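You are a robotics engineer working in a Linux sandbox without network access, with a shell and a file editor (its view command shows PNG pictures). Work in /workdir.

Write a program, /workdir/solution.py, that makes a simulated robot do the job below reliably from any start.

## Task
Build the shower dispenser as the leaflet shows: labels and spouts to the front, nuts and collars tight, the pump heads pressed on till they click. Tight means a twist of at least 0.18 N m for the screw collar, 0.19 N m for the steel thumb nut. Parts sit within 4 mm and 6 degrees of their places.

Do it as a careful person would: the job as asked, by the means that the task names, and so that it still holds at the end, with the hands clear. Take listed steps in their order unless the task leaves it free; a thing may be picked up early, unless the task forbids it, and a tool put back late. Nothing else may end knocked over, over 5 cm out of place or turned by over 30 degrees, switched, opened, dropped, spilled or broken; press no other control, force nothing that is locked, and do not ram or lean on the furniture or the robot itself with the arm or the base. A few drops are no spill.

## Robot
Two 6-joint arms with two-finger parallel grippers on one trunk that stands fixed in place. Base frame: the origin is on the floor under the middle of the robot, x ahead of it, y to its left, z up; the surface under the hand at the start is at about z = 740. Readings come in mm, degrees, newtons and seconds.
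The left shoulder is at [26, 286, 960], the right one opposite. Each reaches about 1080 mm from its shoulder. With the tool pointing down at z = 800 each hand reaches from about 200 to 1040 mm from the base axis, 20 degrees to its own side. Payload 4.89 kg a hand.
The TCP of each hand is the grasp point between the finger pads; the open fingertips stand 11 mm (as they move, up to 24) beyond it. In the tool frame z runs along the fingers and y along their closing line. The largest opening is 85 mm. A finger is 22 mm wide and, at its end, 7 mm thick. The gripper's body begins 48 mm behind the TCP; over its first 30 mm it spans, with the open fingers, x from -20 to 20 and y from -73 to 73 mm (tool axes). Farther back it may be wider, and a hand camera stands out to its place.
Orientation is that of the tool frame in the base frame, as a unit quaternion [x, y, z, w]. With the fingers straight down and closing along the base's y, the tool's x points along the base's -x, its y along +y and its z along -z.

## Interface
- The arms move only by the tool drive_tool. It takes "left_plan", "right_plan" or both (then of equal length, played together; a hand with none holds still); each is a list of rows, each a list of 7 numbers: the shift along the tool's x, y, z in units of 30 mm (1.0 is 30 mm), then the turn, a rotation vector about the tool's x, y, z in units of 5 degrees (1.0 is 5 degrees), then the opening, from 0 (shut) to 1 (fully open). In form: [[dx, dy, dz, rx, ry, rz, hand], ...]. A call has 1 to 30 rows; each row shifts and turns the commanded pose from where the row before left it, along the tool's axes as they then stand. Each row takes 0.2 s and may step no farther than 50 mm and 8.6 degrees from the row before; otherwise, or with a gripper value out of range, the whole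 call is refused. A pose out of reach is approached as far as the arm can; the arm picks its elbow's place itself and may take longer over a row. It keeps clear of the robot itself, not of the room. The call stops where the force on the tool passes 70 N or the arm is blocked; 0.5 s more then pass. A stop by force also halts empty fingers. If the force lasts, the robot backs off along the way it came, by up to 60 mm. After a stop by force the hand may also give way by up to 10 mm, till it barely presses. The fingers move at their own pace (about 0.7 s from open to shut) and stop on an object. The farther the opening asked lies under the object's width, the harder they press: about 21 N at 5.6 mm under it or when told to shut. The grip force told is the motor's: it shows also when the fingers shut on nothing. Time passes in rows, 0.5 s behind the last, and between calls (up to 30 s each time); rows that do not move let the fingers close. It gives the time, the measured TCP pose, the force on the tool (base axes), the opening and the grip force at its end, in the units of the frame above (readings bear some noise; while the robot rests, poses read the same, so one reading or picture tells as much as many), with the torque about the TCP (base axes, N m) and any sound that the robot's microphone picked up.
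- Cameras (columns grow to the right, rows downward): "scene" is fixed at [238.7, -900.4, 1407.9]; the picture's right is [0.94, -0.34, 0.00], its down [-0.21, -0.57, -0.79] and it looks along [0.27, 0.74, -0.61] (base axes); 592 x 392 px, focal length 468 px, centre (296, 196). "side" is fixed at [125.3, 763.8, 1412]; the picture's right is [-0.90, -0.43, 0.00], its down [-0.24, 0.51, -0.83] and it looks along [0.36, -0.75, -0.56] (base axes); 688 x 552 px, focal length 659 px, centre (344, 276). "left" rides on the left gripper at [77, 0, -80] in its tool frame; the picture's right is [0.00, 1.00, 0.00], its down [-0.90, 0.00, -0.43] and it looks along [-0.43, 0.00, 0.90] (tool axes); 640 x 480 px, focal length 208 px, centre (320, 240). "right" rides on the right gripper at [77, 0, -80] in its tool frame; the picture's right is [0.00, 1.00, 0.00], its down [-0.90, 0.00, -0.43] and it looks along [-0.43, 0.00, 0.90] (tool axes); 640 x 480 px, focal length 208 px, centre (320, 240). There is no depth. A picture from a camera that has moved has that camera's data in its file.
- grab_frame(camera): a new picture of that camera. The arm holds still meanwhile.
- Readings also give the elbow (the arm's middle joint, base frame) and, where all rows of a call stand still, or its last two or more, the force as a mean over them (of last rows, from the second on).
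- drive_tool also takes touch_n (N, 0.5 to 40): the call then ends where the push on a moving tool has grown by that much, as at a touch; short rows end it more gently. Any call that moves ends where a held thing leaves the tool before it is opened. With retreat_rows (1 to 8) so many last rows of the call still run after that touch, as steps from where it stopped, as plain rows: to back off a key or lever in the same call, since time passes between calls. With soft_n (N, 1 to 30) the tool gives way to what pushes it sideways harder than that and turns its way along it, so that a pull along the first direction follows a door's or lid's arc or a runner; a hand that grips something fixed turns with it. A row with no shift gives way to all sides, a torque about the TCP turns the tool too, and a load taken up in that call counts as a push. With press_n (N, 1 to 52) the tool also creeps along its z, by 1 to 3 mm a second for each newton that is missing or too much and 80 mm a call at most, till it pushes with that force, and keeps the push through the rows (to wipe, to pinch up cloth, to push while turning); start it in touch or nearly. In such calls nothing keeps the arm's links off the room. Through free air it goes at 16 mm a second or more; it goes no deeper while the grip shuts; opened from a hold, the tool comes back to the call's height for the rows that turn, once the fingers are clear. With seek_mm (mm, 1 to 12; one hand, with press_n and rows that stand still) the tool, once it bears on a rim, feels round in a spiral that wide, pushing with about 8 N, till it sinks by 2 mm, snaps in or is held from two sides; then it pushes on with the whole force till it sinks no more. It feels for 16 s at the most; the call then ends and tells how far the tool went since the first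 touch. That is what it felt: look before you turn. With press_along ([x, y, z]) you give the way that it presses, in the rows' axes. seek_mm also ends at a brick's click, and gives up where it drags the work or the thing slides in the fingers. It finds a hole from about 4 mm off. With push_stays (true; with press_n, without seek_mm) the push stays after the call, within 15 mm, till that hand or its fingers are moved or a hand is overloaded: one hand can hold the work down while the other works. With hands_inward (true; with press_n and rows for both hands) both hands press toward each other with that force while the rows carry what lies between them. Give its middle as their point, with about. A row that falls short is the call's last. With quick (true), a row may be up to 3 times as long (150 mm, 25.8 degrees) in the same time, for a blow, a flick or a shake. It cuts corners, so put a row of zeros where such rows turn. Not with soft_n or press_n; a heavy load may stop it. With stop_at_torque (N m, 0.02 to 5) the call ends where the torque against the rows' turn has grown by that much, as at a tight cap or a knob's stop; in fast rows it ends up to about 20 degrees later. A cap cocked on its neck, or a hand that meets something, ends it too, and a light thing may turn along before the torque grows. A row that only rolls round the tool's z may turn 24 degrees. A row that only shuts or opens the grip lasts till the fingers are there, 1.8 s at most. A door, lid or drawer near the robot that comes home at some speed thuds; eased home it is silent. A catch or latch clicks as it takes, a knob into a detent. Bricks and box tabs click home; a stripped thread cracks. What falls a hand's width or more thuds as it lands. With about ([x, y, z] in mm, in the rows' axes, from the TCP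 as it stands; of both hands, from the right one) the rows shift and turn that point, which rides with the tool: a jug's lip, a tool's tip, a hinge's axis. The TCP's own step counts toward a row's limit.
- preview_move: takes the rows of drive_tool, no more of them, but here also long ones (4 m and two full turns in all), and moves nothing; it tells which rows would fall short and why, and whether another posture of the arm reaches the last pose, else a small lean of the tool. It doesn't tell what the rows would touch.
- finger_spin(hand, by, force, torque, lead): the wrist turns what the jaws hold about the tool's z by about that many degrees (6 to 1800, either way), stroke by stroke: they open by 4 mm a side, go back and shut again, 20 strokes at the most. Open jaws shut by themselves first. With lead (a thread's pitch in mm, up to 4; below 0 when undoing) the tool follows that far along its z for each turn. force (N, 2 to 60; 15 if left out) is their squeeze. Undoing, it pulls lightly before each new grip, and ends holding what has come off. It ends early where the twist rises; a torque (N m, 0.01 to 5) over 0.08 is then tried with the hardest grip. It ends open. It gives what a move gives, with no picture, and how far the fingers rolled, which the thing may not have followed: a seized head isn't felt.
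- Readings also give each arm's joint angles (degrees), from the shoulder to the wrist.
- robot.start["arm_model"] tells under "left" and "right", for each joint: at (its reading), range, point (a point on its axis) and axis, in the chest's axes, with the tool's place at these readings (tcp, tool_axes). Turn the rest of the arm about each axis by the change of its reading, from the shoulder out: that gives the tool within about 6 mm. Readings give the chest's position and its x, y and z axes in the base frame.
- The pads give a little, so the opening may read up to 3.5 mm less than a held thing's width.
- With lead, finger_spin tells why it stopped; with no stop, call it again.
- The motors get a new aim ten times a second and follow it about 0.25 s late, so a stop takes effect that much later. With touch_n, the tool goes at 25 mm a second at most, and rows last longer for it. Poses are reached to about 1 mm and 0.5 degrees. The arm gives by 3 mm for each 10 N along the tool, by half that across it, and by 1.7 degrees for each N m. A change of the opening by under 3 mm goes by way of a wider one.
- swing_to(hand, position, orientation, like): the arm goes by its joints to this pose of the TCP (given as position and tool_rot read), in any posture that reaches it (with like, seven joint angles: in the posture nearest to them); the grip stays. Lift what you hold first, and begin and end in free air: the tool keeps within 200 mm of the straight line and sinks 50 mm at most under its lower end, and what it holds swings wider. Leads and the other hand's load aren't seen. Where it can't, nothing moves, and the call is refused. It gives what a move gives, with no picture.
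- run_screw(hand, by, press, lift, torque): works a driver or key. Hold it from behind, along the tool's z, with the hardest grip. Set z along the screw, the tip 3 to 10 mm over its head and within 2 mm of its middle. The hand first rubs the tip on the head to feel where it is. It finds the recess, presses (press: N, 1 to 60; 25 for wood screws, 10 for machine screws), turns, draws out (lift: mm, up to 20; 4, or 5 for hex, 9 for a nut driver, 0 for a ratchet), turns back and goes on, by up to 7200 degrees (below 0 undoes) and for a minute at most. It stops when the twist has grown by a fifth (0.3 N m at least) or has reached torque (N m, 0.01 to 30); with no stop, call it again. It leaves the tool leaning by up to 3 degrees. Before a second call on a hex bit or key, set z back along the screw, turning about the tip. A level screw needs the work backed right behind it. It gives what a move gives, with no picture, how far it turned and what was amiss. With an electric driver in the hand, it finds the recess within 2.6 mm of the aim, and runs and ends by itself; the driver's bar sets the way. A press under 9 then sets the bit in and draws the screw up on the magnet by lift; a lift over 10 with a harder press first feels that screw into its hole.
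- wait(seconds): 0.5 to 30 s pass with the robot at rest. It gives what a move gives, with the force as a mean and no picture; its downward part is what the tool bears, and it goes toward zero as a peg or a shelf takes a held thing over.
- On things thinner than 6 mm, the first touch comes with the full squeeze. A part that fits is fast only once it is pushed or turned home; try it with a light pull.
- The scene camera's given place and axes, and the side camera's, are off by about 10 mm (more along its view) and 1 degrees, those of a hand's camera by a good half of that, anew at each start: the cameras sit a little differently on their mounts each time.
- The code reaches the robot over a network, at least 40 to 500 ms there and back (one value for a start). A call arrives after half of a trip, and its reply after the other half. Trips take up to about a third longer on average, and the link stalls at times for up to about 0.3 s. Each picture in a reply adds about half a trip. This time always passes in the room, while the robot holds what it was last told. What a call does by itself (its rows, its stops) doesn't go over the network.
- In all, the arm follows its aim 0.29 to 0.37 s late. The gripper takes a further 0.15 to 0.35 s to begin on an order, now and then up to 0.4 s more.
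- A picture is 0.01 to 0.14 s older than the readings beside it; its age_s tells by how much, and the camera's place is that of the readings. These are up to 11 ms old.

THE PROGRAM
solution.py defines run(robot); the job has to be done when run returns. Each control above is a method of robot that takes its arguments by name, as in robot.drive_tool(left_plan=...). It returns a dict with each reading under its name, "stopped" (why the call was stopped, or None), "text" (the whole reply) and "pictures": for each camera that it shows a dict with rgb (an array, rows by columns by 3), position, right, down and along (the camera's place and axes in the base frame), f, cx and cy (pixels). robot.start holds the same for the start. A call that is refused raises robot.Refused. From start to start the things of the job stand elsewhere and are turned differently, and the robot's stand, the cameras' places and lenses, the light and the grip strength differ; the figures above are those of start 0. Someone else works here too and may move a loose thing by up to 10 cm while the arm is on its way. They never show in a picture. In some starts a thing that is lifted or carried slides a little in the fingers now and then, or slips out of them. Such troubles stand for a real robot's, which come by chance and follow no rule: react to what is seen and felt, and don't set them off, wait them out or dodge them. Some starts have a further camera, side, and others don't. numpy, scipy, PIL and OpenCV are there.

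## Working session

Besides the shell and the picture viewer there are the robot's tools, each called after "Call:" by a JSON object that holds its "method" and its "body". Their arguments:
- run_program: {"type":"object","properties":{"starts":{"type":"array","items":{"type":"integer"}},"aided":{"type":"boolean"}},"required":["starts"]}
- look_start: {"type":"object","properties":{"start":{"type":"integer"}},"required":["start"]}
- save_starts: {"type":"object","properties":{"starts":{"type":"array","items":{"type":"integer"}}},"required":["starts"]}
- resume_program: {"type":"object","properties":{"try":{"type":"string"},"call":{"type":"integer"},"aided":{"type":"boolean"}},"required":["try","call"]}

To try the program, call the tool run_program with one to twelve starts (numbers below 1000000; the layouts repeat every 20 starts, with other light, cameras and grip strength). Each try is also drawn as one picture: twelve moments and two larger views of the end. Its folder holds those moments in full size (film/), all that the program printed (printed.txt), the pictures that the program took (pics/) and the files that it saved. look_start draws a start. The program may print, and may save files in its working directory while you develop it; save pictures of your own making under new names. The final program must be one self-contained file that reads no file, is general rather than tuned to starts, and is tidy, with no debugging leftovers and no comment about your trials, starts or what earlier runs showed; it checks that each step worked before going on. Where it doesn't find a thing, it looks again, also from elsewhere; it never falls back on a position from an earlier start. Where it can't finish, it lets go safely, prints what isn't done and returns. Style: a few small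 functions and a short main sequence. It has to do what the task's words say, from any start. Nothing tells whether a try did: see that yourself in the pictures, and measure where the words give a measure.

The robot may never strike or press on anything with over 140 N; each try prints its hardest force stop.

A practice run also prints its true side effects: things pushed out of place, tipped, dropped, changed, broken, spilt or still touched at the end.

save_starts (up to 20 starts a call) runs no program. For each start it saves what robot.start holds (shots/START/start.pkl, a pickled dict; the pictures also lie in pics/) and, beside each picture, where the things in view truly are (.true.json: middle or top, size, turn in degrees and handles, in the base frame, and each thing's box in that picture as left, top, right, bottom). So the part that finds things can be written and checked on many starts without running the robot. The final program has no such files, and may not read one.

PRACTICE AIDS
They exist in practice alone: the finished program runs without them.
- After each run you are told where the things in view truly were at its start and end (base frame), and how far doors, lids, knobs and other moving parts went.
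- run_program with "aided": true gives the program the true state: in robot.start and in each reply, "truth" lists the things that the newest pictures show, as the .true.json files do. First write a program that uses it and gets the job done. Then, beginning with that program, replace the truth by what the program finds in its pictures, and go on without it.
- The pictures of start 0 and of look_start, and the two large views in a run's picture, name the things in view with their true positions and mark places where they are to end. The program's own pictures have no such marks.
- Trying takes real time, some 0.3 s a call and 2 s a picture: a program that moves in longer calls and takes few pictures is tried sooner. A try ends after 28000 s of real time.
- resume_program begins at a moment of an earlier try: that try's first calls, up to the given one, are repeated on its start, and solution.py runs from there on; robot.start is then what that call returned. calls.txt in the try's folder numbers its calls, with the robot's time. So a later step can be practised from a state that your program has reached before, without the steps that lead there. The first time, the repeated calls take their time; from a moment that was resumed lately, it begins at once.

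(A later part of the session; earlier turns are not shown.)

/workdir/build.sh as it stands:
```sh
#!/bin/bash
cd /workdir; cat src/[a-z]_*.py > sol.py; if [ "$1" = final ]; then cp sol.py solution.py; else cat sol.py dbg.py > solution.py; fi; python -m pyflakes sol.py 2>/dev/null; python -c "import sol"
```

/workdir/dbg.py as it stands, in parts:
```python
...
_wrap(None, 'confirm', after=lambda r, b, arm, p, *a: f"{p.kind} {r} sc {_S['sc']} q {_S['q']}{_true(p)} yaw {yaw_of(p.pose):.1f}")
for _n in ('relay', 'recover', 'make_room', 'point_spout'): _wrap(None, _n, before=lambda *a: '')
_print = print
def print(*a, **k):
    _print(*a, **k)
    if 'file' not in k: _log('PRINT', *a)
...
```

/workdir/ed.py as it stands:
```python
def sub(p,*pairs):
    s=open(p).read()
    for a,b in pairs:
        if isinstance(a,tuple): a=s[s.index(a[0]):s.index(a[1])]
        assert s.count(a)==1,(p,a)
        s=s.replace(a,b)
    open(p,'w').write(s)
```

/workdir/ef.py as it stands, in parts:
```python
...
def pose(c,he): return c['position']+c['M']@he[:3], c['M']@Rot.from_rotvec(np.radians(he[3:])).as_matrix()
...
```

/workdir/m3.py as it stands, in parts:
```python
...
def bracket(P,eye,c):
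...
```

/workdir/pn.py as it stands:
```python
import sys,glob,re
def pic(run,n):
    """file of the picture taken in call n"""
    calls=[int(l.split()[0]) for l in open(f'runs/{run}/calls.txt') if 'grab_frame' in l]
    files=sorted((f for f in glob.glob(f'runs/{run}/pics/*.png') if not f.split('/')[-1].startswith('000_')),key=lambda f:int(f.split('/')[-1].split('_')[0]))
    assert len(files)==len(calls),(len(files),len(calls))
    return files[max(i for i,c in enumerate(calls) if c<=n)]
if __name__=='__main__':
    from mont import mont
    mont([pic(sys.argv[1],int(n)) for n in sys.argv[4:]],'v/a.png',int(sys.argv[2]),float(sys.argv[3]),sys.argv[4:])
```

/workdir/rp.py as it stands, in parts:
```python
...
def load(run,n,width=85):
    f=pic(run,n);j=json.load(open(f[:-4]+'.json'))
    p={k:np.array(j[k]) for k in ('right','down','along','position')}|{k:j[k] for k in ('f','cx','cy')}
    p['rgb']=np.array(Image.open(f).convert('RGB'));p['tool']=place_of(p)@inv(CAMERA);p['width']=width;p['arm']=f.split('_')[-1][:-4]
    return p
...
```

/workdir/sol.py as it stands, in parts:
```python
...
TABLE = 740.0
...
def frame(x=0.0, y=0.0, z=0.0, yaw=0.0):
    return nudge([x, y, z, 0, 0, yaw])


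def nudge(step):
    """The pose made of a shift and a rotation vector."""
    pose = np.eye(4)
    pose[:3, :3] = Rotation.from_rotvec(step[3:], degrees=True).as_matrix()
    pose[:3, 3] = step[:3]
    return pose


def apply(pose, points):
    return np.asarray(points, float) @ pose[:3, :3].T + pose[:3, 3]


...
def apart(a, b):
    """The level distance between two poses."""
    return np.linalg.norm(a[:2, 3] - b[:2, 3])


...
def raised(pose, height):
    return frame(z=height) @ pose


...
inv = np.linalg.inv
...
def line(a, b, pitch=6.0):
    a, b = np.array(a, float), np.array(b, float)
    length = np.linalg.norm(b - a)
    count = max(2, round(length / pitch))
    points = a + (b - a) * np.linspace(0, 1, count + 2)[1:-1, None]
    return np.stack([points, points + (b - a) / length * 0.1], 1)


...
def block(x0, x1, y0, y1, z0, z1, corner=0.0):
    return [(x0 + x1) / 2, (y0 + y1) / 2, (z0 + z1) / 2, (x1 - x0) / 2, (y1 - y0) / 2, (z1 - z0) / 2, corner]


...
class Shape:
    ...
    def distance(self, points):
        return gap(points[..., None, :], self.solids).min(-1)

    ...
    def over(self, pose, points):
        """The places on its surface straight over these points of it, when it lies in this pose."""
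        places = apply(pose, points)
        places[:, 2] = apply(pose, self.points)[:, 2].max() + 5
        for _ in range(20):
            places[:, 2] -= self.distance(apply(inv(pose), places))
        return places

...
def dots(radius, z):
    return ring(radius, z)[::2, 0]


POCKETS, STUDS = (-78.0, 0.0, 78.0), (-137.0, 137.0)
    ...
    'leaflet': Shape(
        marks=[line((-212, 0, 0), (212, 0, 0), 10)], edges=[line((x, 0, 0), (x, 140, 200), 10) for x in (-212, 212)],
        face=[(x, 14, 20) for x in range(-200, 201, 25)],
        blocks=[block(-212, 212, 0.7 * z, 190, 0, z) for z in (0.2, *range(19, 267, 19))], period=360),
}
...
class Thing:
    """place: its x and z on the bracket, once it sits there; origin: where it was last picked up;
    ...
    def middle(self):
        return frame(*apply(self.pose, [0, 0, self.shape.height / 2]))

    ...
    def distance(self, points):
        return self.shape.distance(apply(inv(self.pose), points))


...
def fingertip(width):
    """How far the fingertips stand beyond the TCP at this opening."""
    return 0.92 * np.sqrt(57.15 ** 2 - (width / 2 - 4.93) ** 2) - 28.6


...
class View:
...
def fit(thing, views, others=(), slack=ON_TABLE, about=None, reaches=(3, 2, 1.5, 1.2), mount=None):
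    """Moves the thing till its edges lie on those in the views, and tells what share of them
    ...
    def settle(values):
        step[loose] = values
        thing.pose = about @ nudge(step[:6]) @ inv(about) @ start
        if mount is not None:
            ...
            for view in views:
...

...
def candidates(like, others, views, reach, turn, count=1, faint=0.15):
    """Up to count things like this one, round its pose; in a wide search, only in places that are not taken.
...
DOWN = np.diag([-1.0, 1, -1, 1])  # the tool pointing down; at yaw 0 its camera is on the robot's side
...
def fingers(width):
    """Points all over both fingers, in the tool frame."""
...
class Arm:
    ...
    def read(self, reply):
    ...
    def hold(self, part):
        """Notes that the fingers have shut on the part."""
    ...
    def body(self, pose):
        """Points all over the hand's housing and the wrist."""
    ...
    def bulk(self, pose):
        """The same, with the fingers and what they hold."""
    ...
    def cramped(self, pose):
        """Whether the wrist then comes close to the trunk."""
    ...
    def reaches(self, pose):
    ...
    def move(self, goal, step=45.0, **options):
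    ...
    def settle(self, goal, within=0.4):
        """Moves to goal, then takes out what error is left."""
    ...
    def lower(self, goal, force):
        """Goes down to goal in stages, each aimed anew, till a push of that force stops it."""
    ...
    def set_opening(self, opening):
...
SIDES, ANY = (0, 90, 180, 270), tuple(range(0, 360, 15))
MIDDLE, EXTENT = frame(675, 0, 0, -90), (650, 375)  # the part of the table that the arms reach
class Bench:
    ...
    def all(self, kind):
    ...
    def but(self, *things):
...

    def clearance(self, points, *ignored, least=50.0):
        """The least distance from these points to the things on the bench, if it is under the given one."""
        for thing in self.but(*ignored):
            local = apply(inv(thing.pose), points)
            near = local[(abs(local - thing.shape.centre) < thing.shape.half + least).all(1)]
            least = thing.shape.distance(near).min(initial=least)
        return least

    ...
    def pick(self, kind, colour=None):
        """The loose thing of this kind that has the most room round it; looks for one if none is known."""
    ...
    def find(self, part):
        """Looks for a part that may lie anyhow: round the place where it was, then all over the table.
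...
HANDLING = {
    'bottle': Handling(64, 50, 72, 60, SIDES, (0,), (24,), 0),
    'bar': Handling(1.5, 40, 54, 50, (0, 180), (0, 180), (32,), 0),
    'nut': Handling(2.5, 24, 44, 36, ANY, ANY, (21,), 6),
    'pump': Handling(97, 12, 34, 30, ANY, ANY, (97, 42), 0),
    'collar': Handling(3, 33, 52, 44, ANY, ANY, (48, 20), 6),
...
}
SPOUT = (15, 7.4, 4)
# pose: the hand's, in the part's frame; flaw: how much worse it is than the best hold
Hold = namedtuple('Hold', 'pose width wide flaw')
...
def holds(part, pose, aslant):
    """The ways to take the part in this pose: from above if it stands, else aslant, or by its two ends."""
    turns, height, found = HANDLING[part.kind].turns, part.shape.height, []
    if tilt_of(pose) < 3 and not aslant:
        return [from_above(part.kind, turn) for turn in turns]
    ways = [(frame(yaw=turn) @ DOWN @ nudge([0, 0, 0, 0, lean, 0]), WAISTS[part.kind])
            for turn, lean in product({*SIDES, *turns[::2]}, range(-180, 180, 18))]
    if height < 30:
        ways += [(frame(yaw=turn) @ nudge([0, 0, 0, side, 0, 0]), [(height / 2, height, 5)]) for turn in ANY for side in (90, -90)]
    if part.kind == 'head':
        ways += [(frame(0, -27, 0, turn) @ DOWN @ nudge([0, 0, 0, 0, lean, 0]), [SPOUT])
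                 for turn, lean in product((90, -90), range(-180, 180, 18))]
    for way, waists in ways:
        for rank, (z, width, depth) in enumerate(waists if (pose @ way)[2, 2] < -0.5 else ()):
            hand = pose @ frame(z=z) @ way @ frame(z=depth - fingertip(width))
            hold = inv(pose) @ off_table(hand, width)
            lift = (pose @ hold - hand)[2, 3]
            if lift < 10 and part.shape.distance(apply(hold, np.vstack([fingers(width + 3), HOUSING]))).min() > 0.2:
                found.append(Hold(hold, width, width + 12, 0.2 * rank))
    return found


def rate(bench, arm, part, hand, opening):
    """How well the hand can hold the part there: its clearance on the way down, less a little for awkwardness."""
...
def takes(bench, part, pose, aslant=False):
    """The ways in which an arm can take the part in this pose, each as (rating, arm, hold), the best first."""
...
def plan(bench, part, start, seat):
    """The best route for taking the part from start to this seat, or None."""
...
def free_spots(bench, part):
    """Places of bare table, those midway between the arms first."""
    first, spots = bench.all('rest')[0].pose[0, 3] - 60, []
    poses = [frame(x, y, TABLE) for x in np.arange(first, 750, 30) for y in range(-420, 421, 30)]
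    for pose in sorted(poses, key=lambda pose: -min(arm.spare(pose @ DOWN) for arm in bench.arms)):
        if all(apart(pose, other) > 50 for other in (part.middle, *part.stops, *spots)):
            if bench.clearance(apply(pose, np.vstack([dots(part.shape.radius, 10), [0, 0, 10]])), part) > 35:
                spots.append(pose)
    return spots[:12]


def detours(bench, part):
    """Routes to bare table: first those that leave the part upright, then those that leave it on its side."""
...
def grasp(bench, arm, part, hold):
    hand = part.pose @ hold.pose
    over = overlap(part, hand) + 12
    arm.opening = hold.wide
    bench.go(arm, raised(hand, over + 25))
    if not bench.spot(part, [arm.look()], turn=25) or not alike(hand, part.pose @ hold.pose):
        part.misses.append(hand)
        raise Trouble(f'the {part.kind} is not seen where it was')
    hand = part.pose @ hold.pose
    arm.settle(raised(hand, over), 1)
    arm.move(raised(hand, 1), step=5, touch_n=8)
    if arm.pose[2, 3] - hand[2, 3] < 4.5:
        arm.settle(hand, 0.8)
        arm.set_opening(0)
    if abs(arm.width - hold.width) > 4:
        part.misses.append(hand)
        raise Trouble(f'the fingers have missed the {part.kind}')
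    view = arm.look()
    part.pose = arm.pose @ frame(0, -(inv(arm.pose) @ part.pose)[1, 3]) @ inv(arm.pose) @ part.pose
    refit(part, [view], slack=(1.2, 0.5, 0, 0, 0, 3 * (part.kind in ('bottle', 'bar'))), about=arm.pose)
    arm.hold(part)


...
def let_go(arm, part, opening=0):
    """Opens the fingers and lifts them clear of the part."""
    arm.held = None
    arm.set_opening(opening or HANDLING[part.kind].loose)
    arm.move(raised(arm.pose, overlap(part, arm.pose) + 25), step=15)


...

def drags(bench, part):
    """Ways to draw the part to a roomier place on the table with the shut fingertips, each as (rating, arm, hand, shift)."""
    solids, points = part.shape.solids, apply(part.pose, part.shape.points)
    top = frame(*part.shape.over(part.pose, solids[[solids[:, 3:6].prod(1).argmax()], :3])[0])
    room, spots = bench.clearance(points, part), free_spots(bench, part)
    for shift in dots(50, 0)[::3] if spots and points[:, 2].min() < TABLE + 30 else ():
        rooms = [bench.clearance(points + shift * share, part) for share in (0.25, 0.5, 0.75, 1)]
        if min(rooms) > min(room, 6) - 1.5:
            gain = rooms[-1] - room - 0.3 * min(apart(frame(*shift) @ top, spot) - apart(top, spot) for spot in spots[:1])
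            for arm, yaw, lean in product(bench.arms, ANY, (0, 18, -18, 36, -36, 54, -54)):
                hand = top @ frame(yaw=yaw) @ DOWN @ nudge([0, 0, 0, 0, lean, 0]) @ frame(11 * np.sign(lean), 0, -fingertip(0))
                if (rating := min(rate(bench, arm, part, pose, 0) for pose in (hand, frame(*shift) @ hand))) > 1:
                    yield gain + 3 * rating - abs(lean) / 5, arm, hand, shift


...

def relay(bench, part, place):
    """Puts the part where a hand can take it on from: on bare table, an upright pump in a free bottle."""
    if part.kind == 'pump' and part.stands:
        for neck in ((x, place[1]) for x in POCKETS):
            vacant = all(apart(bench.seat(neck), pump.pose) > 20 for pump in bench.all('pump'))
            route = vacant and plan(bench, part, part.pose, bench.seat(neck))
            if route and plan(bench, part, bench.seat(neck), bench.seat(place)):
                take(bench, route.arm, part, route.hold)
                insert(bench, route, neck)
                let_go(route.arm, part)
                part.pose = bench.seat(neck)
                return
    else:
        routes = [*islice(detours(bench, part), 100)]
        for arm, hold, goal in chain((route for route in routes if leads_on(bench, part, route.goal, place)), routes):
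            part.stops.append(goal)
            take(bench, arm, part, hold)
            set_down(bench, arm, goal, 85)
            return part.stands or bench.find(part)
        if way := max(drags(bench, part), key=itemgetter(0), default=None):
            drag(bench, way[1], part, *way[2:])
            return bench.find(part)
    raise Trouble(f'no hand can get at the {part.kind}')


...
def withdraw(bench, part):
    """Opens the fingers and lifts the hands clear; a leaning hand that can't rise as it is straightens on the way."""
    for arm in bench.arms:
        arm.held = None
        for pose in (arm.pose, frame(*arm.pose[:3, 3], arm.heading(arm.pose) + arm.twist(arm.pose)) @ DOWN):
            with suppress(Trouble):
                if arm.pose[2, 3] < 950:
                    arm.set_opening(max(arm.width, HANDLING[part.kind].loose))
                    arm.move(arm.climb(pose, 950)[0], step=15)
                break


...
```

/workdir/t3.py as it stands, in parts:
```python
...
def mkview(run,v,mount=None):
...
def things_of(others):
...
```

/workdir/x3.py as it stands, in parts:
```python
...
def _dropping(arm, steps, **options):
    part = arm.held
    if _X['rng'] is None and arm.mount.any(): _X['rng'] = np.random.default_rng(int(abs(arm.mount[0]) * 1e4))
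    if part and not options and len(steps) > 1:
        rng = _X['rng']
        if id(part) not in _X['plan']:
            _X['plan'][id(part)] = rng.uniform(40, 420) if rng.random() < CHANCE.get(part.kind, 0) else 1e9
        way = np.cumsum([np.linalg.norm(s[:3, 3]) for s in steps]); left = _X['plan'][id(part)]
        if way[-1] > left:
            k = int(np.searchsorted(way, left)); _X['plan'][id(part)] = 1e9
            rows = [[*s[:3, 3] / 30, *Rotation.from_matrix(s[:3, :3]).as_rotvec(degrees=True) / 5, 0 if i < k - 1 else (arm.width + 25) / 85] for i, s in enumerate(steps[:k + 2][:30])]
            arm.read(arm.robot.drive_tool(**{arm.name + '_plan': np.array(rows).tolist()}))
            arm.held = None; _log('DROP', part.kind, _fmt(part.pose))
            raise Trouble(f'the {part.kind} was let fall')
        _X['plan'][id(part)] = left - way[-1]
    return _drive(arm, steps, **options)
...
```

View /workdir/v/a.png

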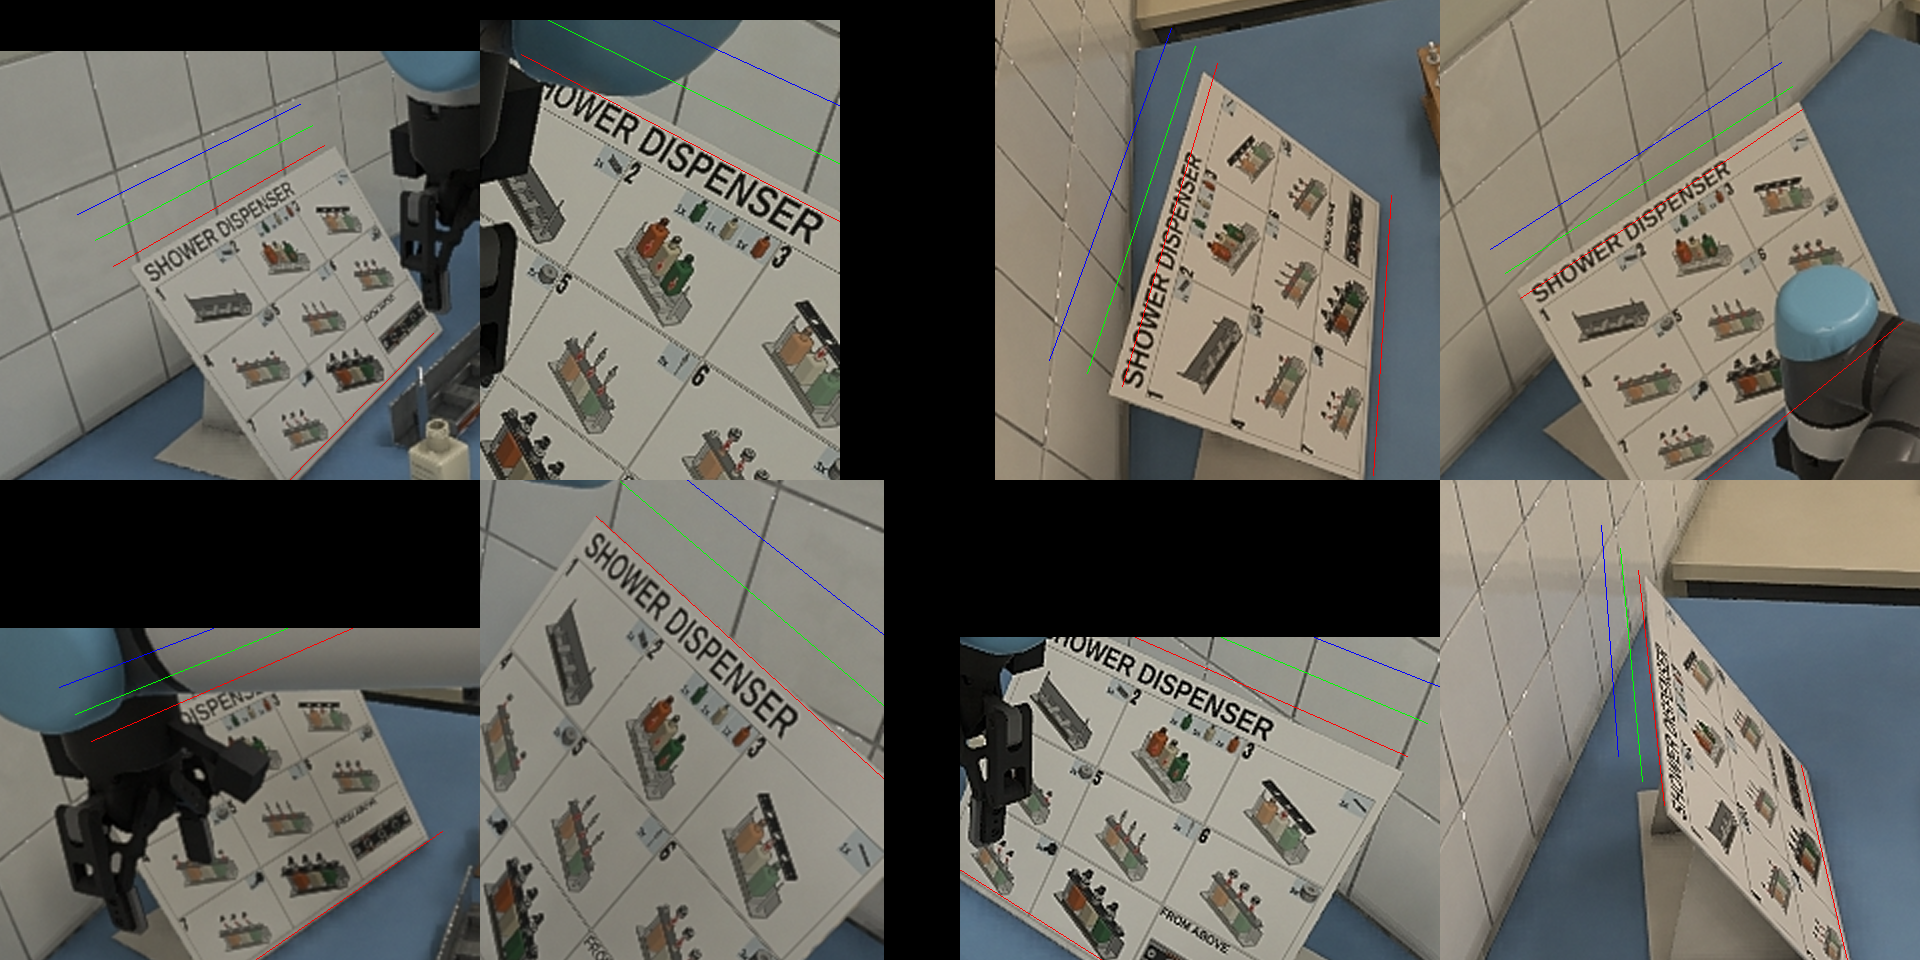

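```bash
cd /workdir; export OMP_NUM_THREADS=1 OPENBLAS_NUM_THREADS=1; python - <<'E'
from ed import sub
sub('src/a_shapes.py',("""        marks=[line((-212, 0, 0), (212, 0, 0), 10)], edges=[line((x, 0, 0), (x, 140, 200), 10) for x in (-212, 212)],
        face=[(x, 14, 20) for x in range(-200, 201, 25)],
        blocks=[block(-212, 212, 0.7 * z, 190, 0, z) for z in (0.2, *range(19, 267, 19))], period=360),""",
"""        marks=[line((-210, 0, 6), (210, 0, 6), 10)], edges=[line((x, 0, 6), (x, 148, 263), 10) for x in (-210, 210)],
        face=[(x, 11.5, 26) for x in range(-200, 201, 25)],
        blocks=[block(-210, 210, 0.577 * (z - 6), 190, 0, z) for z in range(6, 267, 10)], period=360),"""))
E
cat src/[a-z]_*.py > sol.py
cat > t24.py <<'E'
from t3 import *
import sol,time
from rp import fmt
class R: start={f'{a}_{k}':v for a in('left','right') for k,v in(('position',[500,0,1000]),('tool_rot',[0,1,0,0]),('gripper_width',85))}|{'text':''}
runs={}
for f in sorted(glob.glob('runs/03[2-7]*/snaps.pkl')): runs[int(f.split('start')[1].split('/')[0])%20]=f.split('/')[1]
for lay in sorted(runs)[int(sys.argv[1])::2]:
    run=runs[lay];S=pickle.load(open(f'runs/{run}/snaps.pkl','rb'))
    s=[s for s in S if s[1]=='leaflet'][-1];V=[mkview(run,v) for v in {v[0]:v for x in S if x[0]<=s[0] for v in x[8]}.values()]
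    C=candidates(Thing('leaflet',raised(MIDDLE,TABLE),'paper'),[],V,EXTENT,45,1)
    if not C: print(lay,run,'NO LEAFLET');continue
    q=fit(Thing('leaflet',C[0].pose),V[:8],reaches=(1.2,))
    s2=[x for x in S if x[1]=='bottle' and x[0]>s[0] and len(x[6])>15][0]
    b=Bench(R);b.things=things_of(s2[6])+[Thing('bottle',s2[4],s2[2])];b.bracket=b.all('bracket')[0];b.bracket.place=(0,0)
    L=b.all('leaflet')[0];d=(inv(L.pose)@C[0].pose)[:2,3].round(1);L.pose=C[0].pose
    out=[]
    def step(part,place):
        seat=b.seat(place);r=None
        for side in (SIDES if part.kind=='bottle' else (0,)):
            p=part.pose@frame(yaw=side);r=plan(b,part,p,seat)
            if r:
                put=rate(b,r.arm,part,seat@r.goal@r.hold.pose,HANDLING[part.kind].loose)
                lf=min(L.distance(r.arm.body(h)).min() for h in (seat@r.goal@r.hold.pose,p@r.hold.pose))
                if lf<15: out.append(f'{part.kind}:L{lf:.0f}')
            elif part.kind!='bottle': out.append(f'{part.kind}:NONE')
        part.place,part.pose=place,seat
    for c,x in zip(('orange','cream','green'),POCKETS): step(b.pick('bottle',c),(x,8))
    step(b.pick('bar'),(0,93))
    for x in STUDS: step(b.pick('nut'),(x,101))
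    rack=b.all('rack')[0]
    for kind,z in (('pump',29),('collar',108),('head',141)):
        for x in sorted(POCKETS,key=lambda x:-apart(b.seat((x,z)),rack.pose)): step(b.pick(kind),(x,z))
    gapL=L.distance(apply(b.bracket.pose,b.bracket.shape.points)).min()
    print(lay,run,f'q {q:.2f}',d,f'gap {gapL:.0f}',out,flush=True)
E
(python t24.py 0 > o1.txt 2>&1 & python t24.py 1 > o2.txt 2>&1; wait); cat o1.txt o2.txt | sort -n
```

```text
                                               ~~~~~~^^^^^^^
           ^^^^^^^^^^^^^^^^^^^^^^
    assert len(files)==len(calls),(len(files),len(calls))
    f=pic(run,int(n.split('_')[0]));j=json.load(open(f[:-4]+'.json'))
    s=[s for s in S if s[1]=='leaflet'][-1];V=[mkview(run,v) for v in {v[0]:v for x in S if x[0]<=s[0] for v in x[8]}.values()]
  File "/workdir/pn.py", line 6, in pic
  File "/workdir/t24.py", line 9, in <module>
  File "/workdir/t3.py", line 7, in mkview
0 035_start220 q 0.93 [-0.  -1.4] gap 124 ['bottle:L13', 'bottle:L13']
AssertionError: (0, 163)
Traceback (most recent call last):
1 035_start221 q 0.96 [10.6 -1.2] gap 30 []
2 035_start222 q 0.94 [-0.6 -2.6] gap 136 []
3 035_start223 q 1.00 [ 0.3 -3. ] gap 130 []
4 035_start224 q 0.97 [ 2.7 -1.3] gap 34 []
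6 035_start226 q 0.96 [ 0.5 -3.3] gap 102 []
8 035_start228 q 0.96 [ 5.5 -1.7] gap 57 []
10 037_start410 q 0.95 [ 4.9 -2. ] gap 74 []
12 037_start412 q 1.00 [ 1.7 -3.2] gap 62 []
14 037_start414 q 0.95 [ 3.9 -1.1] gap 133 []
16 037_start416 q 0.83 [-9.7 -2.8] gap 64 []
18 037_start418 q 0.97 [-7.4 -0.8] gap 162 []
```

```bash
cd /workdir; export OMP_NUM_THREADS=1 OPENBLAS_NUM_THREADS=1; python - <<'E'
from ed import sub
sub('t24.py',("""V=[mkview(run,v) for v in {v[0]:v for x in S if x[0]<=s[0] for v in x[8]}.values()]
    C=candidates(Thing('leaflet',raised(MIDDLE,TABLE),'paper'),[],V,EXTENT,45,1)
""","""have=bool(glob.glob(f'runs/{run}/pics/*.png'))
    V=[mkview(run,v) for v in {v[0]:v for x in S if x[0]<=s[0] for v in x[8]}.values()] if have else []
    C=candidates(Thing('leaflet',raised(MIDDLE,TABLE),'paper'),[],V,EXTENT,45,1) if have else [Thing('leaflet',s[4]@frame(0,-2))]
"""),("sorted(runs)[int(sys.argv[1])::2]","eval(sys.argv[1])"))
E
(python t24.py 5,7,9,11 > o1.txt 2>&1 & python t24.py 13,15,17,19 > o2.txt 2>&1; wait); cat o1.txt o2.txt | sort -n
```

```text
                                                                        ~~~~~~~~~~~~~^^^^^^^^^^^^^^^^^
                         ~~~~~~^^^^^^^
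                      ^^^^^^^^^^^^^^^^^^^^^
           ^^^^^^^^^^^^^^^^^^
    arm.move(pose)
    except self.robot.Refused as refusal:
    for x in STUDS: step(b.pick('nut'),(x,101))
    reply = self.drive([inv(a) @ b for a, b in zip(poses, poses[1:])], **options)
    reply = self.read(self.robot.drive_tool(**plan, **options))
    self.go(arm, frame(x - shift / 2, (y + shift) * arm.side, 1060, yaw * arm.side) @ DOWN)
    self.travel(other, self.berth(other))
    views = next(overviews, None)
    yield [View(picture, arm.mount) for arm in self.arms for picture in self.overview(arm, yaw, shift)]
    ~~~~~~~^^^^^^^^^^^^^^^^^^^^^^^^^^^^^^^^^^^^^^^^^^^^^^^^^^^^^^^^^^^^^^^^^^^^^^^^^^^^^^^^
    ~~~~~~~~^^^^^^
    ~~~~~~~~~~~^^^^^^^^^^^^^^^^^^^^^^^^^^
  File "/workdir/sol.py", line 691, in drive
  File "/workdir/sol.py", line 692, in drive
  File "/workdir/sol.py", line 703, in move
  File "/workdir/sol.py", line 798, in go
  File "/workdir/sol.py", line 812, in travel
  File "/workdir/sol.py", line 822, in overview
  File "/workdir/sol.py", line 861, in overviews
  File "/workdir/sol.py", line 875, in pick
  File "/workdir/t24.py", line 30, in <module>
AttributeError: type object 'R' has no attribute 'Refused'
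AttributeError: type object 'R' has no attribute 'drive_tool'
During handling of the above exception, another exception occurred:
Traceback (most recent call last):
Traceback (most recent call last):
5 032_start225 q 0.00 [-0. -2.] gap 148 ['pump:NONE', 'head:NONE']
7 032_start227 q 0.00 [ 0. -2.] gap 175 []
9 035_start229 q 0.96 [ 6.5 -2.5] gap 164 []
13 037_start413 q 0.98 [-0.4 -1.1] gap 137 []
15 037_start415 q 0.97 [-1.7 -1.3] gap 95 ['bottle:L7', 'bottle:L7', 'bottle:L7', 'bottle:L7']
17 037_start417 q 1.00 [-2.4 -1.5] gap 40 []
19 037_start419 q 0.98 [ 8.  -3.1] gap 151 ['nut:NONE']
```

```bash
cd /workdir; export OMP_NUM_THREADS=1 OPENBLAS_NUM_THREADS=1; cat > t25.py <<'E'
from t3 import *
from rp import fmt
class R: start={f'{a}_{k}':v for a in('left','right') for k,v in(('position',[500,0,1000]),('tool_rot',[0,1,0,0]),('gripper_width',85))}|{'text':''}
b=Bench(R)
for f in sorted(glob.glob('runs/03[57]*/snaps.pkl')):
    S=pickle.load(open(f,'rb'));L=Thing('leaflet',[s for s in S if s[1]=='leaflet'][-1][4]@frame(0,-2))
    VV={v[0]:v for s in S for v in s[8]};out=[]
    for n,v in VV.items():
        arm=b.arms['left' in n];arm.width=arm.opening=v[2]
        out.append((round(float(L.distance(arm.bulk(v[1])).min())),n))
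    print(f.split('/')[1],sorted(out)[:4])
E
python t25.py; sed -n 120,130p runs/037_start415/calls.txt | cut -c1-200
```

```text
035_start220 [(-3, '130_left'), (14, '128_left'), (14, '134_left'), (43, '142_left')]
035_start221 [(88, '076_left'), (96, '770_right'), (97, '748_right'), (99, '379_right')]
035_start222 [(47, '144_left'), (74, '073_left'), (75, '139_left'), (85, '060_right')]
035_start223 [(133, '326_right'), (140, '285_right'), (148, '522_right'), (151, '373_right')]
035_start224 [(55, '212_right'), (76, '207_right'), (81, '076_left'), (83, '163_left')]
035_start226 [(79, '062_left'), (106, '057_left'), (125, '329_right'), (128, '053_left')]
035_start228 [(63, '059_left'), (63, '069_left'), (80, '057_left'), (94, '162_left')]
035_start229 [(63, '186_left'), (75, '282_left'), (88, '276_left'), (101, '181_left')]
035_start236 [(102, '147_left'), (112, '678_right'), (113, '142_left'), (125, '051_left')]
035_start255 [(14, '104_left'), (17, '116_left'), (18, '110_left'), (26, '108_left')]
037_start410 [(-7, '604_right'), (-3, '600_right'), (0, '596_right'), (20, '566_left')]
037_start411 [(137, '074_left'), (137, '077_left'), (146, '110_left'), (150, '048_left')]
037_start412 [(12, '529_right'), (42, '523_right'), (91, '260_left'), (99, '634_right')]
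037_start413 [(-8, '278_right'), (-8, '368_right'), (-7, '283_right'), (-7, '363_right')]
037_start414 [(15, '376_left'), (36, '344_right'), (42, '340_right'), (45, '321_right')]
037_start415 [(-8, '548_left'), (-7, '552_left'), (-4, '1041_left'), (-4, '543_left')]
037_start416 [(8, '214_left'), (42, '209_left'), (49, '198_left'), (56, '123_left')]
037_start417 [(-7, '1310_right'), (-2, '440_right'), (-1, '436_right'), (1, '455_left')]
037_start418 [(33, '140_right'), (73, '131_right'), (74, '134_right'), (106, '127_right')]
037_start419 [(82, '098_left'), (90, '096_left'), (90, '105_left'), (94, '071_left')]
120 207.8 s grab_frame
121 230.3 s drive_tool
122 230.4 s grab_frame
123 233.2 s drive_tool
124 233.4 s grab_frame
125 234.8 s drive_tool
126 238.7 s drive_tool
127 238.8 s grab_frame
128 249.1 s drive_tool
129 252.5 s drive_tool
130 253.4 s drive_tool
```

```bash
cd /workdir; for d in runs/02[2-9]* runs/03[0-6]*; do if grep -q "left the fingers" $d/printed.txt 2>/dev/null; then echo "$(basename $d): $(grep -o 'the [a-z]* has left' $d/printed.txt | awk '{print $2}' | tr '\n' ' ') | drops $(grep -c 'let fall' $d/printed.txt) | $(grep 'dispenser is' $d/printed.txt | cut -c1-90)"; fi; done; ls -d runs/02[2-9]* runs/03[0-6]* | wc -l
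```

```text
022_start5: bottle  | drops 0 | 
023_start100: bottle bottle  | drops 0 | 
023_start101: bar  | drops 0 | 
023_start102: collar  | drops 0 | 
024_start137: bottle  | drops 0 | The dispenser is built.
025_start154: bottle  | drops 0 | The dispenser is not finished: a bottle could not be fitted. Fitted so far: bottle, bottle
025_start155: bottle  | drops 0 | The dispenser is not finished: a bottle could not be fitted. Fitted so far: bottle, bottle
027_start165: bottle  | drops 3 | The dispenser is not finished: end of test. Fitted so far: bottle, bottle, bottle.
029_start180: pump  | drops 4 | The dispenser is not finished: the left arm fell short: stopped in row 1 (left hand): the 
029_start183: pump  | drops 6 | The dispenser is not finished: a head could not be fitted. Fitted so far: bar, bottle, bot
030_start200: bottle bottle collar  | drops 0 | The dispenser is built.
030_start202: bottle bottle  | drops 0 | The dispenser is built.
030_start205: head  | drops 0 | The dispenser is built.
030_start207: bottle head  | drops 0 | The dispenser is not finished: a head could not be fitted. Fitted so far: bar, bottle, bot
030_start208: bottle nut  | drops 0 | The dispenser is built.
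031_start211: bottle  | drops 0 | The dispenser is built.
031_start212: head  | drops 0 | The dispenser is built.
032_start200: bottle head head  | drops 0 | The dispenser is built.
032_start230: bottle  | drops 0 | The dispenser is built.
032_start231: bottle  | drops 0 | The dispenser is built.
035_start229: bottle bottle head  | drops 0 | The dispenser is built.
035_start255: bar  | drops 0 | The dispenser is built.
036_start301: bar  | drops 0 | The dispenser is built.
036_start304: head  | drops 0 | The dispenser is built.
036_start307: bottle collar collar  | drops 0 | The dispenser is built.
036_start308: bottle  | drops 0 | The dispenser is built.
036_start309: bottle nut collar  | drops 0 | The dispenser is built.
100
```

```bash
cd /workdir; for r in 410 411 412 413 414 415 416 417 418 419; do echo "== $r"; grep -E "DROP|PRINT" runs/037_start$r/log.txt | grep -v "let fall" | cut -c1-120 | awk '{k=$0; sub(/^\[[0-9]+ #[0-9]+\] /,"",k); if (k!=p) print; p=k}' | head -14; done
```

```text
== 410
[143 #75] DROP bottle (503.4,537.6,848.1 y-88.9 t0.0)
[574 #351] DROP nut (682.0,147.3,889.3 y-112.4 t0.6)
[632 #376] PRINT Trouble: the fingers have missed the nut.
[986 #497] PRINT Trouble: the nut has not run home on its thread.
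[1535 #700] PRINT Trouble: the fingers have missed the nut.
[2077 #890] PRINT Trouble: the nut is not seen where it was.
[2575 #1060] PRINT Trouble: no hand can get at the nut.
[3098 #1236] PRINT The dispenser is not finished: a nut could not be fitted. Still to fit: nut, nut, pump, pump, pump, c
== 411
[318 #167] DROP bar (720.2,35.0,871.9 y-94.0 t0.3)
[387 #188] PRINT Trouble: no hand can get at the bar.
[819 #316] PRINT The dispenser is not finished: a bar could not be fitted. Still to fit: bar, nut, nut, pump, pump, pump
== 412
[129 #71] DROP bottle (606.7,366.2,883.0 y-99.4 t0.0)
[709 #364] DROP nut (694.2,4.4,880.7 y-57.6 t0.0)
[1064 #506] DROP pump (662.8,-240.7,898.2 y-77.7 t0.4)
[1261 #623] DROP pump (647.5,-289.7,812.5 y-85.5 t0.6)
[1880 #943] DROP head (582.6,109.6,910.6 y-81.0 t0.0)
[2154 #1104] PRINT The dispenser is built.
== 413
[160 #81] DROP bottle (384.0,420.2,884.3 y-15.4 t0.0)
[423 #219] DROP bar (518.7,-33.8,892.8 y-83.9 t0.5)
[875 #339] PRINT Trouble: no hand can get at the bar.
[1244 #436] PRINT The dispenser is not finished: a bar could not be fitted. Still to fit: bar, nut, nut, pump, pump, pum
== 414
[732 #290] DROP pump (565.8,59.3,916.1 y-107.1 t0.4)
[1618 #796] PRINT The dispenser is built.
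== 415
[194 #112] DROP bottle (728.3,193.0,788.6 y-31.0 t0.5)
[468 #286] DROP nut (585.5,202.7,866.9 y-104.4 t0.6)
[1006 #444] DROP pump (602.7,-37.0,922.4 y-69.1 t0.6)
[1276 #532] PRINT Trouble: the left arm fell short: None.
[1752 #695] PRINT Trouble: no hand can get at the pump.
[3710 #1341] PRINT The dispenser is not finished: a pump could not be fitted. Still to fit: pump, pump, collar, collar, 
== 416
[128 #69] DROP bottle (718.0,334.2,884.3 y-136.3 t0.4)
[194 #95] PRINT Trouble: the fingers have missed the bottle.
[366 #187] DROP bottle (750.9,311.8,883.7 y-59.8 t0.0)
[542 #279] PRINT Trouble: the right arm fell short: None.
[563 #299] PRINT The dispenser is not finished: a bottle could not be fitted. Still to fit: bottle, bottle, bar, nut, nu
== 417
[214 #122] DROP bottle (632.0,192.3,883.8 y95.8 t0.2)
[481 #281] DROP nut (660.0,53.8,903.8 y-126.3 t0.5)
[1012 #421] PRINT Trouble: the pump has left the fingers.
[1848 #772] DROP head (679.8,146.8,949.2 y85.1 t0.3)
[1906 #794] PRINT Trouble: the head is not where it was.
[2861 #1105] PRINT Trouble: no hand can get at the head.
[4776 #1713] PRINT Trouble: the head is not where it was.
[4961 #1775] PRINT Trouble: no hand can get at the head.
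[4964 #1777] PRINT The dispenser is not finished: a head could not be fitted. Still to fit: head, head.
== 418
[1503 #711] PRINT The dispenser is built.
== 419
[575 #252] DROP nut (596.1,-63.7,877.0 y-51.0 t0.5)
[1446 #617] DROP head (643.4,-39.1,951.8 y-90.6 t0.7)
[1568 #658] PRINT Trouble: the head is not where it was.
[1679 #696] PRINT Trouble: no hand can get at the head.
[2032 #818] PRINT Trouble: the head is not where it was.
[2089 #841] PRINT Trouble: the head is not seen where it was.
[2092 #843] PRINT The dispenser is not finished: a head could not be fitted. Still to fit: head, head.
```

```bash
cd /workdir; export OMP_NUM_THREADS=1 OPENBLAS_NUM_THREADS=1; cat > t26.py <<'E'
from t3 import *
from rp import fmt
import time
class R: start={f'{a}_{k}':v for a in('left','right') for k,v in(('position',[500,0,1000]),('tool_rot',[0,1,0,0]),('gripper_width',85))}|{'text':''}
H=pickle.load(open('hard.pkl','rb'))
def scene(r):
    k,c,pose,others,truth=H[r];b=Bench(R);t=Thing(k,pose,c);b.things=things_of(others)+[t];b.bracket=b.all('bracket')[0];return b,t
if __name__=='__main__':
    b,t=scene('419')
    for h in holds(t,t.pose,True):
        hand=t.pose@h.pose
        if h.width<10:
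            row=[]
            for arm in b.arms:
                pts=np.vstack([arm.body(hand),apply(hand,fingers(h.wide))]);sw=np.vstack([pts+[0,0,z] for z in range(0,100,12)])
                o=min(b.but(t),key=lambda o:o.distance(sw).min())
                row.append((arm.name[0],arm.reaches(raised(hand,24)),arm.cramped(hand),round(float(o.distance(sw).min()),1),o.kind,round(float(rate(b,arm,t,hand,h.wide)),1)))
            print(hand[:3,3].round(),hand[:3,2].round(2),hand[:3,0].round(1),row)
E
python t26.py
```

```text
[596.   0. 869.] [ 0.8  -0.13 -0.59] [-0.6  0.1 -0.8] [('r', np.True_, np.True_, 0.8, 'head', -inf), ('l', np.True_, np.True_, 0.8, 'head', -inf)]
[600.  -1. 873.] [ 0.58 -0.1  -0.81] [-0.8  0.1 -0.6] [('r', np.True_, np.False_, -0.8, 'head', -1.2), ('l', np.True_, np.False_, -0.8, 'head', -1.1)]
[606.  -2. 876.] [ 0.3  -0.05 -0.95] [-0.9  0.2 -0.3] [('r', np.True_, np.False_, -0.5, 'head', -0.7), ('l', np.True_, np.False_, -0.5, 'head', -0.6)]
[612.  -3. 877.] [ 0.  0. -1.] [-1.   0.2  0. ] [('r', np.True_, np.False_, -4.6, 'head', -4.7), ('l', np.True_, np.False_, -4.6, 'head', -4.6)]
[618.  -4. 876.] [-0.3   0.05 -0.95] [-0.9  0.2  0.3] [('r', np.True_, np.False_, -5.8, 'head', -6.0), ('l', np.True_, np.False_, -5.8, 'head', -5.9)]
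[623.  -4. 873.] [-0.58  0.1  -0.81] [-0.8  0.1  0.6] [('r', np.True_, np.False_, -6.4, 'collar', -7.0), ('l', np.True_, np.False_, -6.4, 'collar', -7.2)]
[623.  -4. 873.] [-0.58  0.1  -0.81] [ 0.8 -0.1 -0.6] [('r', np.True_, np.False_, -6.4, 'collar', -7.6), ('l', np.False_, np.False_, -6.4, 'collar', -inf)]
[618.  -4. 876.] [-0.3   0.05 -0.95] [ 0.9 -0.2 -0.3] [('r', np.True_, np.False_, -5.8, 'head', -6.6), ('l', np.False_, np.False_, -5.8, 'head', -inf)]
[612.  -3. 877.] [ 0.  0. -1.] [ 1.  -0.2  0. ] [('r', np.True_, np.False_, -4.6, 'head', -5.3), ('l', np.False_, np.False_, -4.6, 'head', -inf)]
[606.  -2. 876.] [ 0.3  -0.05 -0.95] [ 0.9 -0.2  0.3] [('r', np.True_, np.False_, -0.5, 'head', -1.2), ('l', np.False_, np.False_, -0.5, 'head', -inf)]
[600.  -1. 873.] [ 0.58 -0.1  -0.81] [ 0.8 -0.1  0.6] [('r', np.True_, np.False_, -0.8, 'head', -1.7), ('l', np.False_, np.False_, -0.8, 'head', -inf)]
[596.   0. 869.] [ 0.8  -0.13 -0.59] [ 0.6 -0.1  0.8] [('r', np.True_, np.True_, 0.8, 'head', -inf), ('l', np.False_, np.True_, 0.8, 'head', -inf)]
```

```bash
cd /workdir; export OMP_NUM_THREADS=1 OPENBLAS_NUM_THREADS=1; sed -i 's/frame(0, -27, 0, turn)/frame(0, -33, 0, turn)/' src/e_handling.py; cat src/[a-z]_*.py > sol.py; python t26.py | cut -c1-200 | head -5
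cat > t27.py <<'E'
from t26 import *
for r in sys.argv[1:]:
    b,t=scene(r);t0=time.process_time()
    W=takes(b,t,t.pose,True);print(r,t.kind,'takes',len(W),[(round(float(w[0]),1),w[1].name,w[2].width) for w in W[:3]])
    D=[*islice(detours(b,t),3)];print('  detours',[(d.arm.name,d.hold.width,fmt(d.goal)) for d in D[:1]],f'{time.process_time()-t0:.0f}s')
E
python t27.py 419 417
```

```text
[590.   1. 869.] [ 0.8  -0.13 -0.59] [-0.6  0.1 -0.8] [('r', np.True_, np.True_, 2.1, 'head', -inf), ('l', np.True_, np.True_, 2.1, 'head', -inf)]
[594.   0. 873.] [ 0.58 -0.1  -0.81] [-0.8  0.1 -0.6] [('r', np.True_, np.True_, -1.7, 'head', -inf), ('l', np.True_, np.False_, -1.7, 'head', -2.0)]
[600.  -1. 876.] [ 0.3  -0.05 -0.95] [-0.9  0.2 -0.3] [('r', np.True_, np.False_, -0.8, 'head', -1.1), ('l', np.True_, np.False_, -0.8, 'head', -1.0)]
[606.  -2. 877.] [ 0.  0. -1.] [-1.   0.2  0. ] [('r', np.True_, np.False_, -4.3, 'head', -4.5), ('l', np.True_, np.False_, -4.3, 'head', -4.4)]
[612.  -3. 876.] [-0.3   0.05 -0.95] [-0.9  0.2  0.3] [('r', np.True_, np.False_, -5.7, 'head', -5.9), ('l', np.True_, np.False_, -5.7, 'head', -5.8)]
419 head takes 0 []
  detours [] 1s
417 head takes 36 [(7.7, 'left', 24), (7.3, 'left', 24), (6.4, 'left', 24)]
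  detours [('left', 24, '(545.5,124.8,752.1 y-30.0 t90.0)')] 2s
```

```bash
cd /workdir; export OMP_NUM_THREADS=1 OPENBLAS_NUM_THREADS=1; python - <<'E'
from ed import sub
sub('src/e_handling.py',("""        ways += [(frame(0, -33, 0, turn) @ DOWN @ nudge([0, 0, 0, 0, lean, 0]), [SPOUT])
                 for turn, lean in product((90, -90), range(-180, 180, 18))]
""","""        ways += [(frame(0, -11.7, 0, turn) @ DOWN @ nudge([0, 0, 0, 0, lean, 0]), [LENGTHWISE])
                 for turn, lean in product((0, 180), range(-180, 180, 18))]
"""),("SPOUT = (15, 7.4, 4)\n","LENGTHWISE = (15, 47.5, 3)  # a head, from its back to the tip of its spout\n"))
E
cat src/[a-z]_*.py > sol.py; python t27.py 419 417
```

```text
419 head takes 16 [(11.7, 'right', 47.5), (11.6, 'left', 47.5), (11.5, 'left', 47.5)]
  detours [('right', 47.5, '(484.1,-210.0,740.0 y-165.0 t0.0)')] 2s
417 head takes 44 [(7.7, 'left', 24), (7.3, 'left', 24), (6.4, 'left', 24)]
  detours [('left', 24, '(545.5,124.8,752.1 y-30.0 t90.0)')] 2s
```

```bash
cd /workdir; export OMP_NUM_THREADS=1 OPENBLAS_NUM_THREADS=1; python - <<'E'
from ed import sub
sub('src/e_handling.py',
("frame(0, -(inv(arm.pose) @ part.pose)[1, 3]) @ inv(arm.pose)","frame(0, (inv(hold.pose) - inv(arm.pose) @ part.pose)[1, 3]) @ inv(arm.pose)"),
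("arm.set_opening(opening or HANDLING[part.kind].loose)","arm.set_opening(opening or max(HANDLING[part.kind].loose, arm.gripped + 10))"),
("""    first, spots = bench.all('rest')[0].pose[0, 3] - 60, []
    poses = [frame(x, y, TABLE) for x in np.arange(first, 750, 30) for y in range(-420, 421, 30)]
""","""    poses, spots = [frame(x, y, TABLE) for x in np.arange(bench.brink(), 750, 30) for y in range(-420, 421, 30)], []
"""),
("""        if way := max(drags(bench, part), key=itemgetter(0), default=None):
            drag(bench, way[1], part, *way[2:])
            return bench.find(part)
""","""        if drag(bench, part):
            return bench.find(part)
"""))
s=open('src/e_handling.py').read()
i,j=s.index('def drags('),s.index('def relay(')
s=s[:i]+'''def way_out(bench, part):
    """The level shift that frees the part best from what stands beside it; small loose parts may be shoved aside."""
    points = apply(part.pose, part.shape.points)
    small = [thing for thing in bench.things if thing.kind in ('nut', 'collar', 'head') and not thing.place]

    def merit(shift):
        room = sum(bench.clearance(points + shift * share, part, *small) / share for share in (0.25, 0.5, 1))
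        return room - apart(frame(*shift) @ part.middle, MIDDLE) / 2

    return max((shift for shift in dots(50, 0) if shift[0] > min(0, bench.brink() - part.middle[0, 3])), key=merit)


def drag(bench, part):
    """Draws a part that the fingers can't get round out into the open, with their tips on it; tells whether it could."""
    solids, shift = part.shape.solids, way_out(bench, part)
    top = frame(*part.shape.over(part.pose, solids[[solids[:, 3:6].prod(1).argmax()], :3])[0])
    hands = [top @ frame(yaw=yaw) @ DOWN @ nudge([0, 0, 0, 0, lean, 0]) @ frame(11 * np.sign(lean), 0, -fingertip(0))
             for yaw, lean in product(ANY, (0, 18, -18, 36, -36))]
    rating, arm, hand = max(((min(rate(bench, arm, part, pose, 0) for pose in (hand, frame(*shift) @ hand)), arm, hand)
                             for arm, hand in product(bench.arms, hands)), key=itemgetter(0))
    if rating < 0 or part.middle[2, 3] > TABLE + 60:
        return False
    arm.opening = 0
    bench.go(arm, raised(hand, 50))
    arm.settle(raised(hand, 12), 1)
    arm.lower(raised(hand, -8), 4)
    arm.move(frame(*shift) @ arm.pose, step=5, press_n=6, press_along=(-arm.pose[2, :3]).tolist())
    arm.move(raised(arm.pose, 70), step=15)
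    return True


'''+s[j:]
open('src/e_handling.py','w').write(s)
sub('src/d_bench.py',("""    def clearance(self, points""","""    def brink(self):
        \"\"\"The least x at which a part is safe from the table's near edge.\"\"\"
        return self.all('rest')[0].pose[0, 3] - 60

    def clearance(self, points"""))
sub('src/f_job.py',("arm.set_opening(max(arm.width, HANDLING[part.kind].loose))","arm.set_opening(max(arm.width + 10 * (arm.opening == 0), HANDLING[part.kind].loose))"))
E
cat src/[a-z]_*.py > sol.py
cat > t28.py <<'E'
from t26 import *
import sol
class Stop(Exception): pass
def go(self,arm,goal): print('   go',arm.name,goal[:3,3].round(),goal[:3,2].round(2),goal[:3,0].round(2));raise Stop
Bench.go=go
for r in sys.argv[1:]:
    b,t=scene(r);t0=time.process_time()
    if r=='415':
        L=b.all('leaflet')[0];L.pose=L.pose@frame(-13.9,20.9,0,-5.4)
    W=takes(b,t,t.pose,True);print(r,t.kind,'takes',len(W),[(round(float(w[0]),1),w[1].name,w[2].width) for w in W[:3]],'way',way_out(b,t).round(),round(b.clearance(apply(t.pose,t.shape.points),t),1))
    try: print('   ',drag(b,t))
    except Stop: pass
    print(f'   {time.process_time()-t0:.0f}s')
E
python t28.py 411 413 415
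```

```text
411 bar takes 0 [] way [-38. -32.   0.] -6.6
   go left [709.  25. 822.] [ 0.  0. -1.] [-0.97  0.26  0.  ]
   2s
413 bar takes 0 [] way [-10.  49.   0.] 2.1
    False
   2s
415 pump takes 8 [(3.6, 'left', 12), (3.5, 'right', 12), (3.4, 'right', 12)] way [-50.   2.   0.] -1.6
   go right [761. -76. 834.] [ 0.42 -0.42 -0.81] [ 0.57 -0.57  0.59]
   3s
```

```bash
cd /workdir; export OMP_NUM_THREADS=1 OPENBLAS_NUM_THREADS=1; python unused.py; python - <<'E'
from ed import sub
sub('x3.py',("rng.uniform(40, 420)","rng.uniform(20, 250 if part.kind == 'bar' else 420)"),
("    part = arm.held\n","    part = arm.held\n    if _S['t'] > CAP: raise RuntimeError('time cap of the test')\n"))
sub('dbg.py',("for _n in ('relay', 'recover',","for _n in ('drag', 'relay', 'recover',"))
E
./build.sh; cat x3.py >> solution.py; echo "CHANCE = dict(bar=1.0); STOP = 'nut'; CAP = 900" >> solution.py; python -c "import solution"; rm -f log.txt; df -h /workdir | tail -1
```

```text
unused ['_', '__init__', 'run']
undefined set()
tighten {'bench'}
leave {'bench', 'seat'}
136 [(20, 'identify'), (21, 'grasp'), (22, 'make_room'), (22, 'relay'), (22, 'tighten'), (24, 'offer'), (34, 'fit'), (44, 'scan')]
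/dev/vda        252G  4.1G   78G   5% /
```

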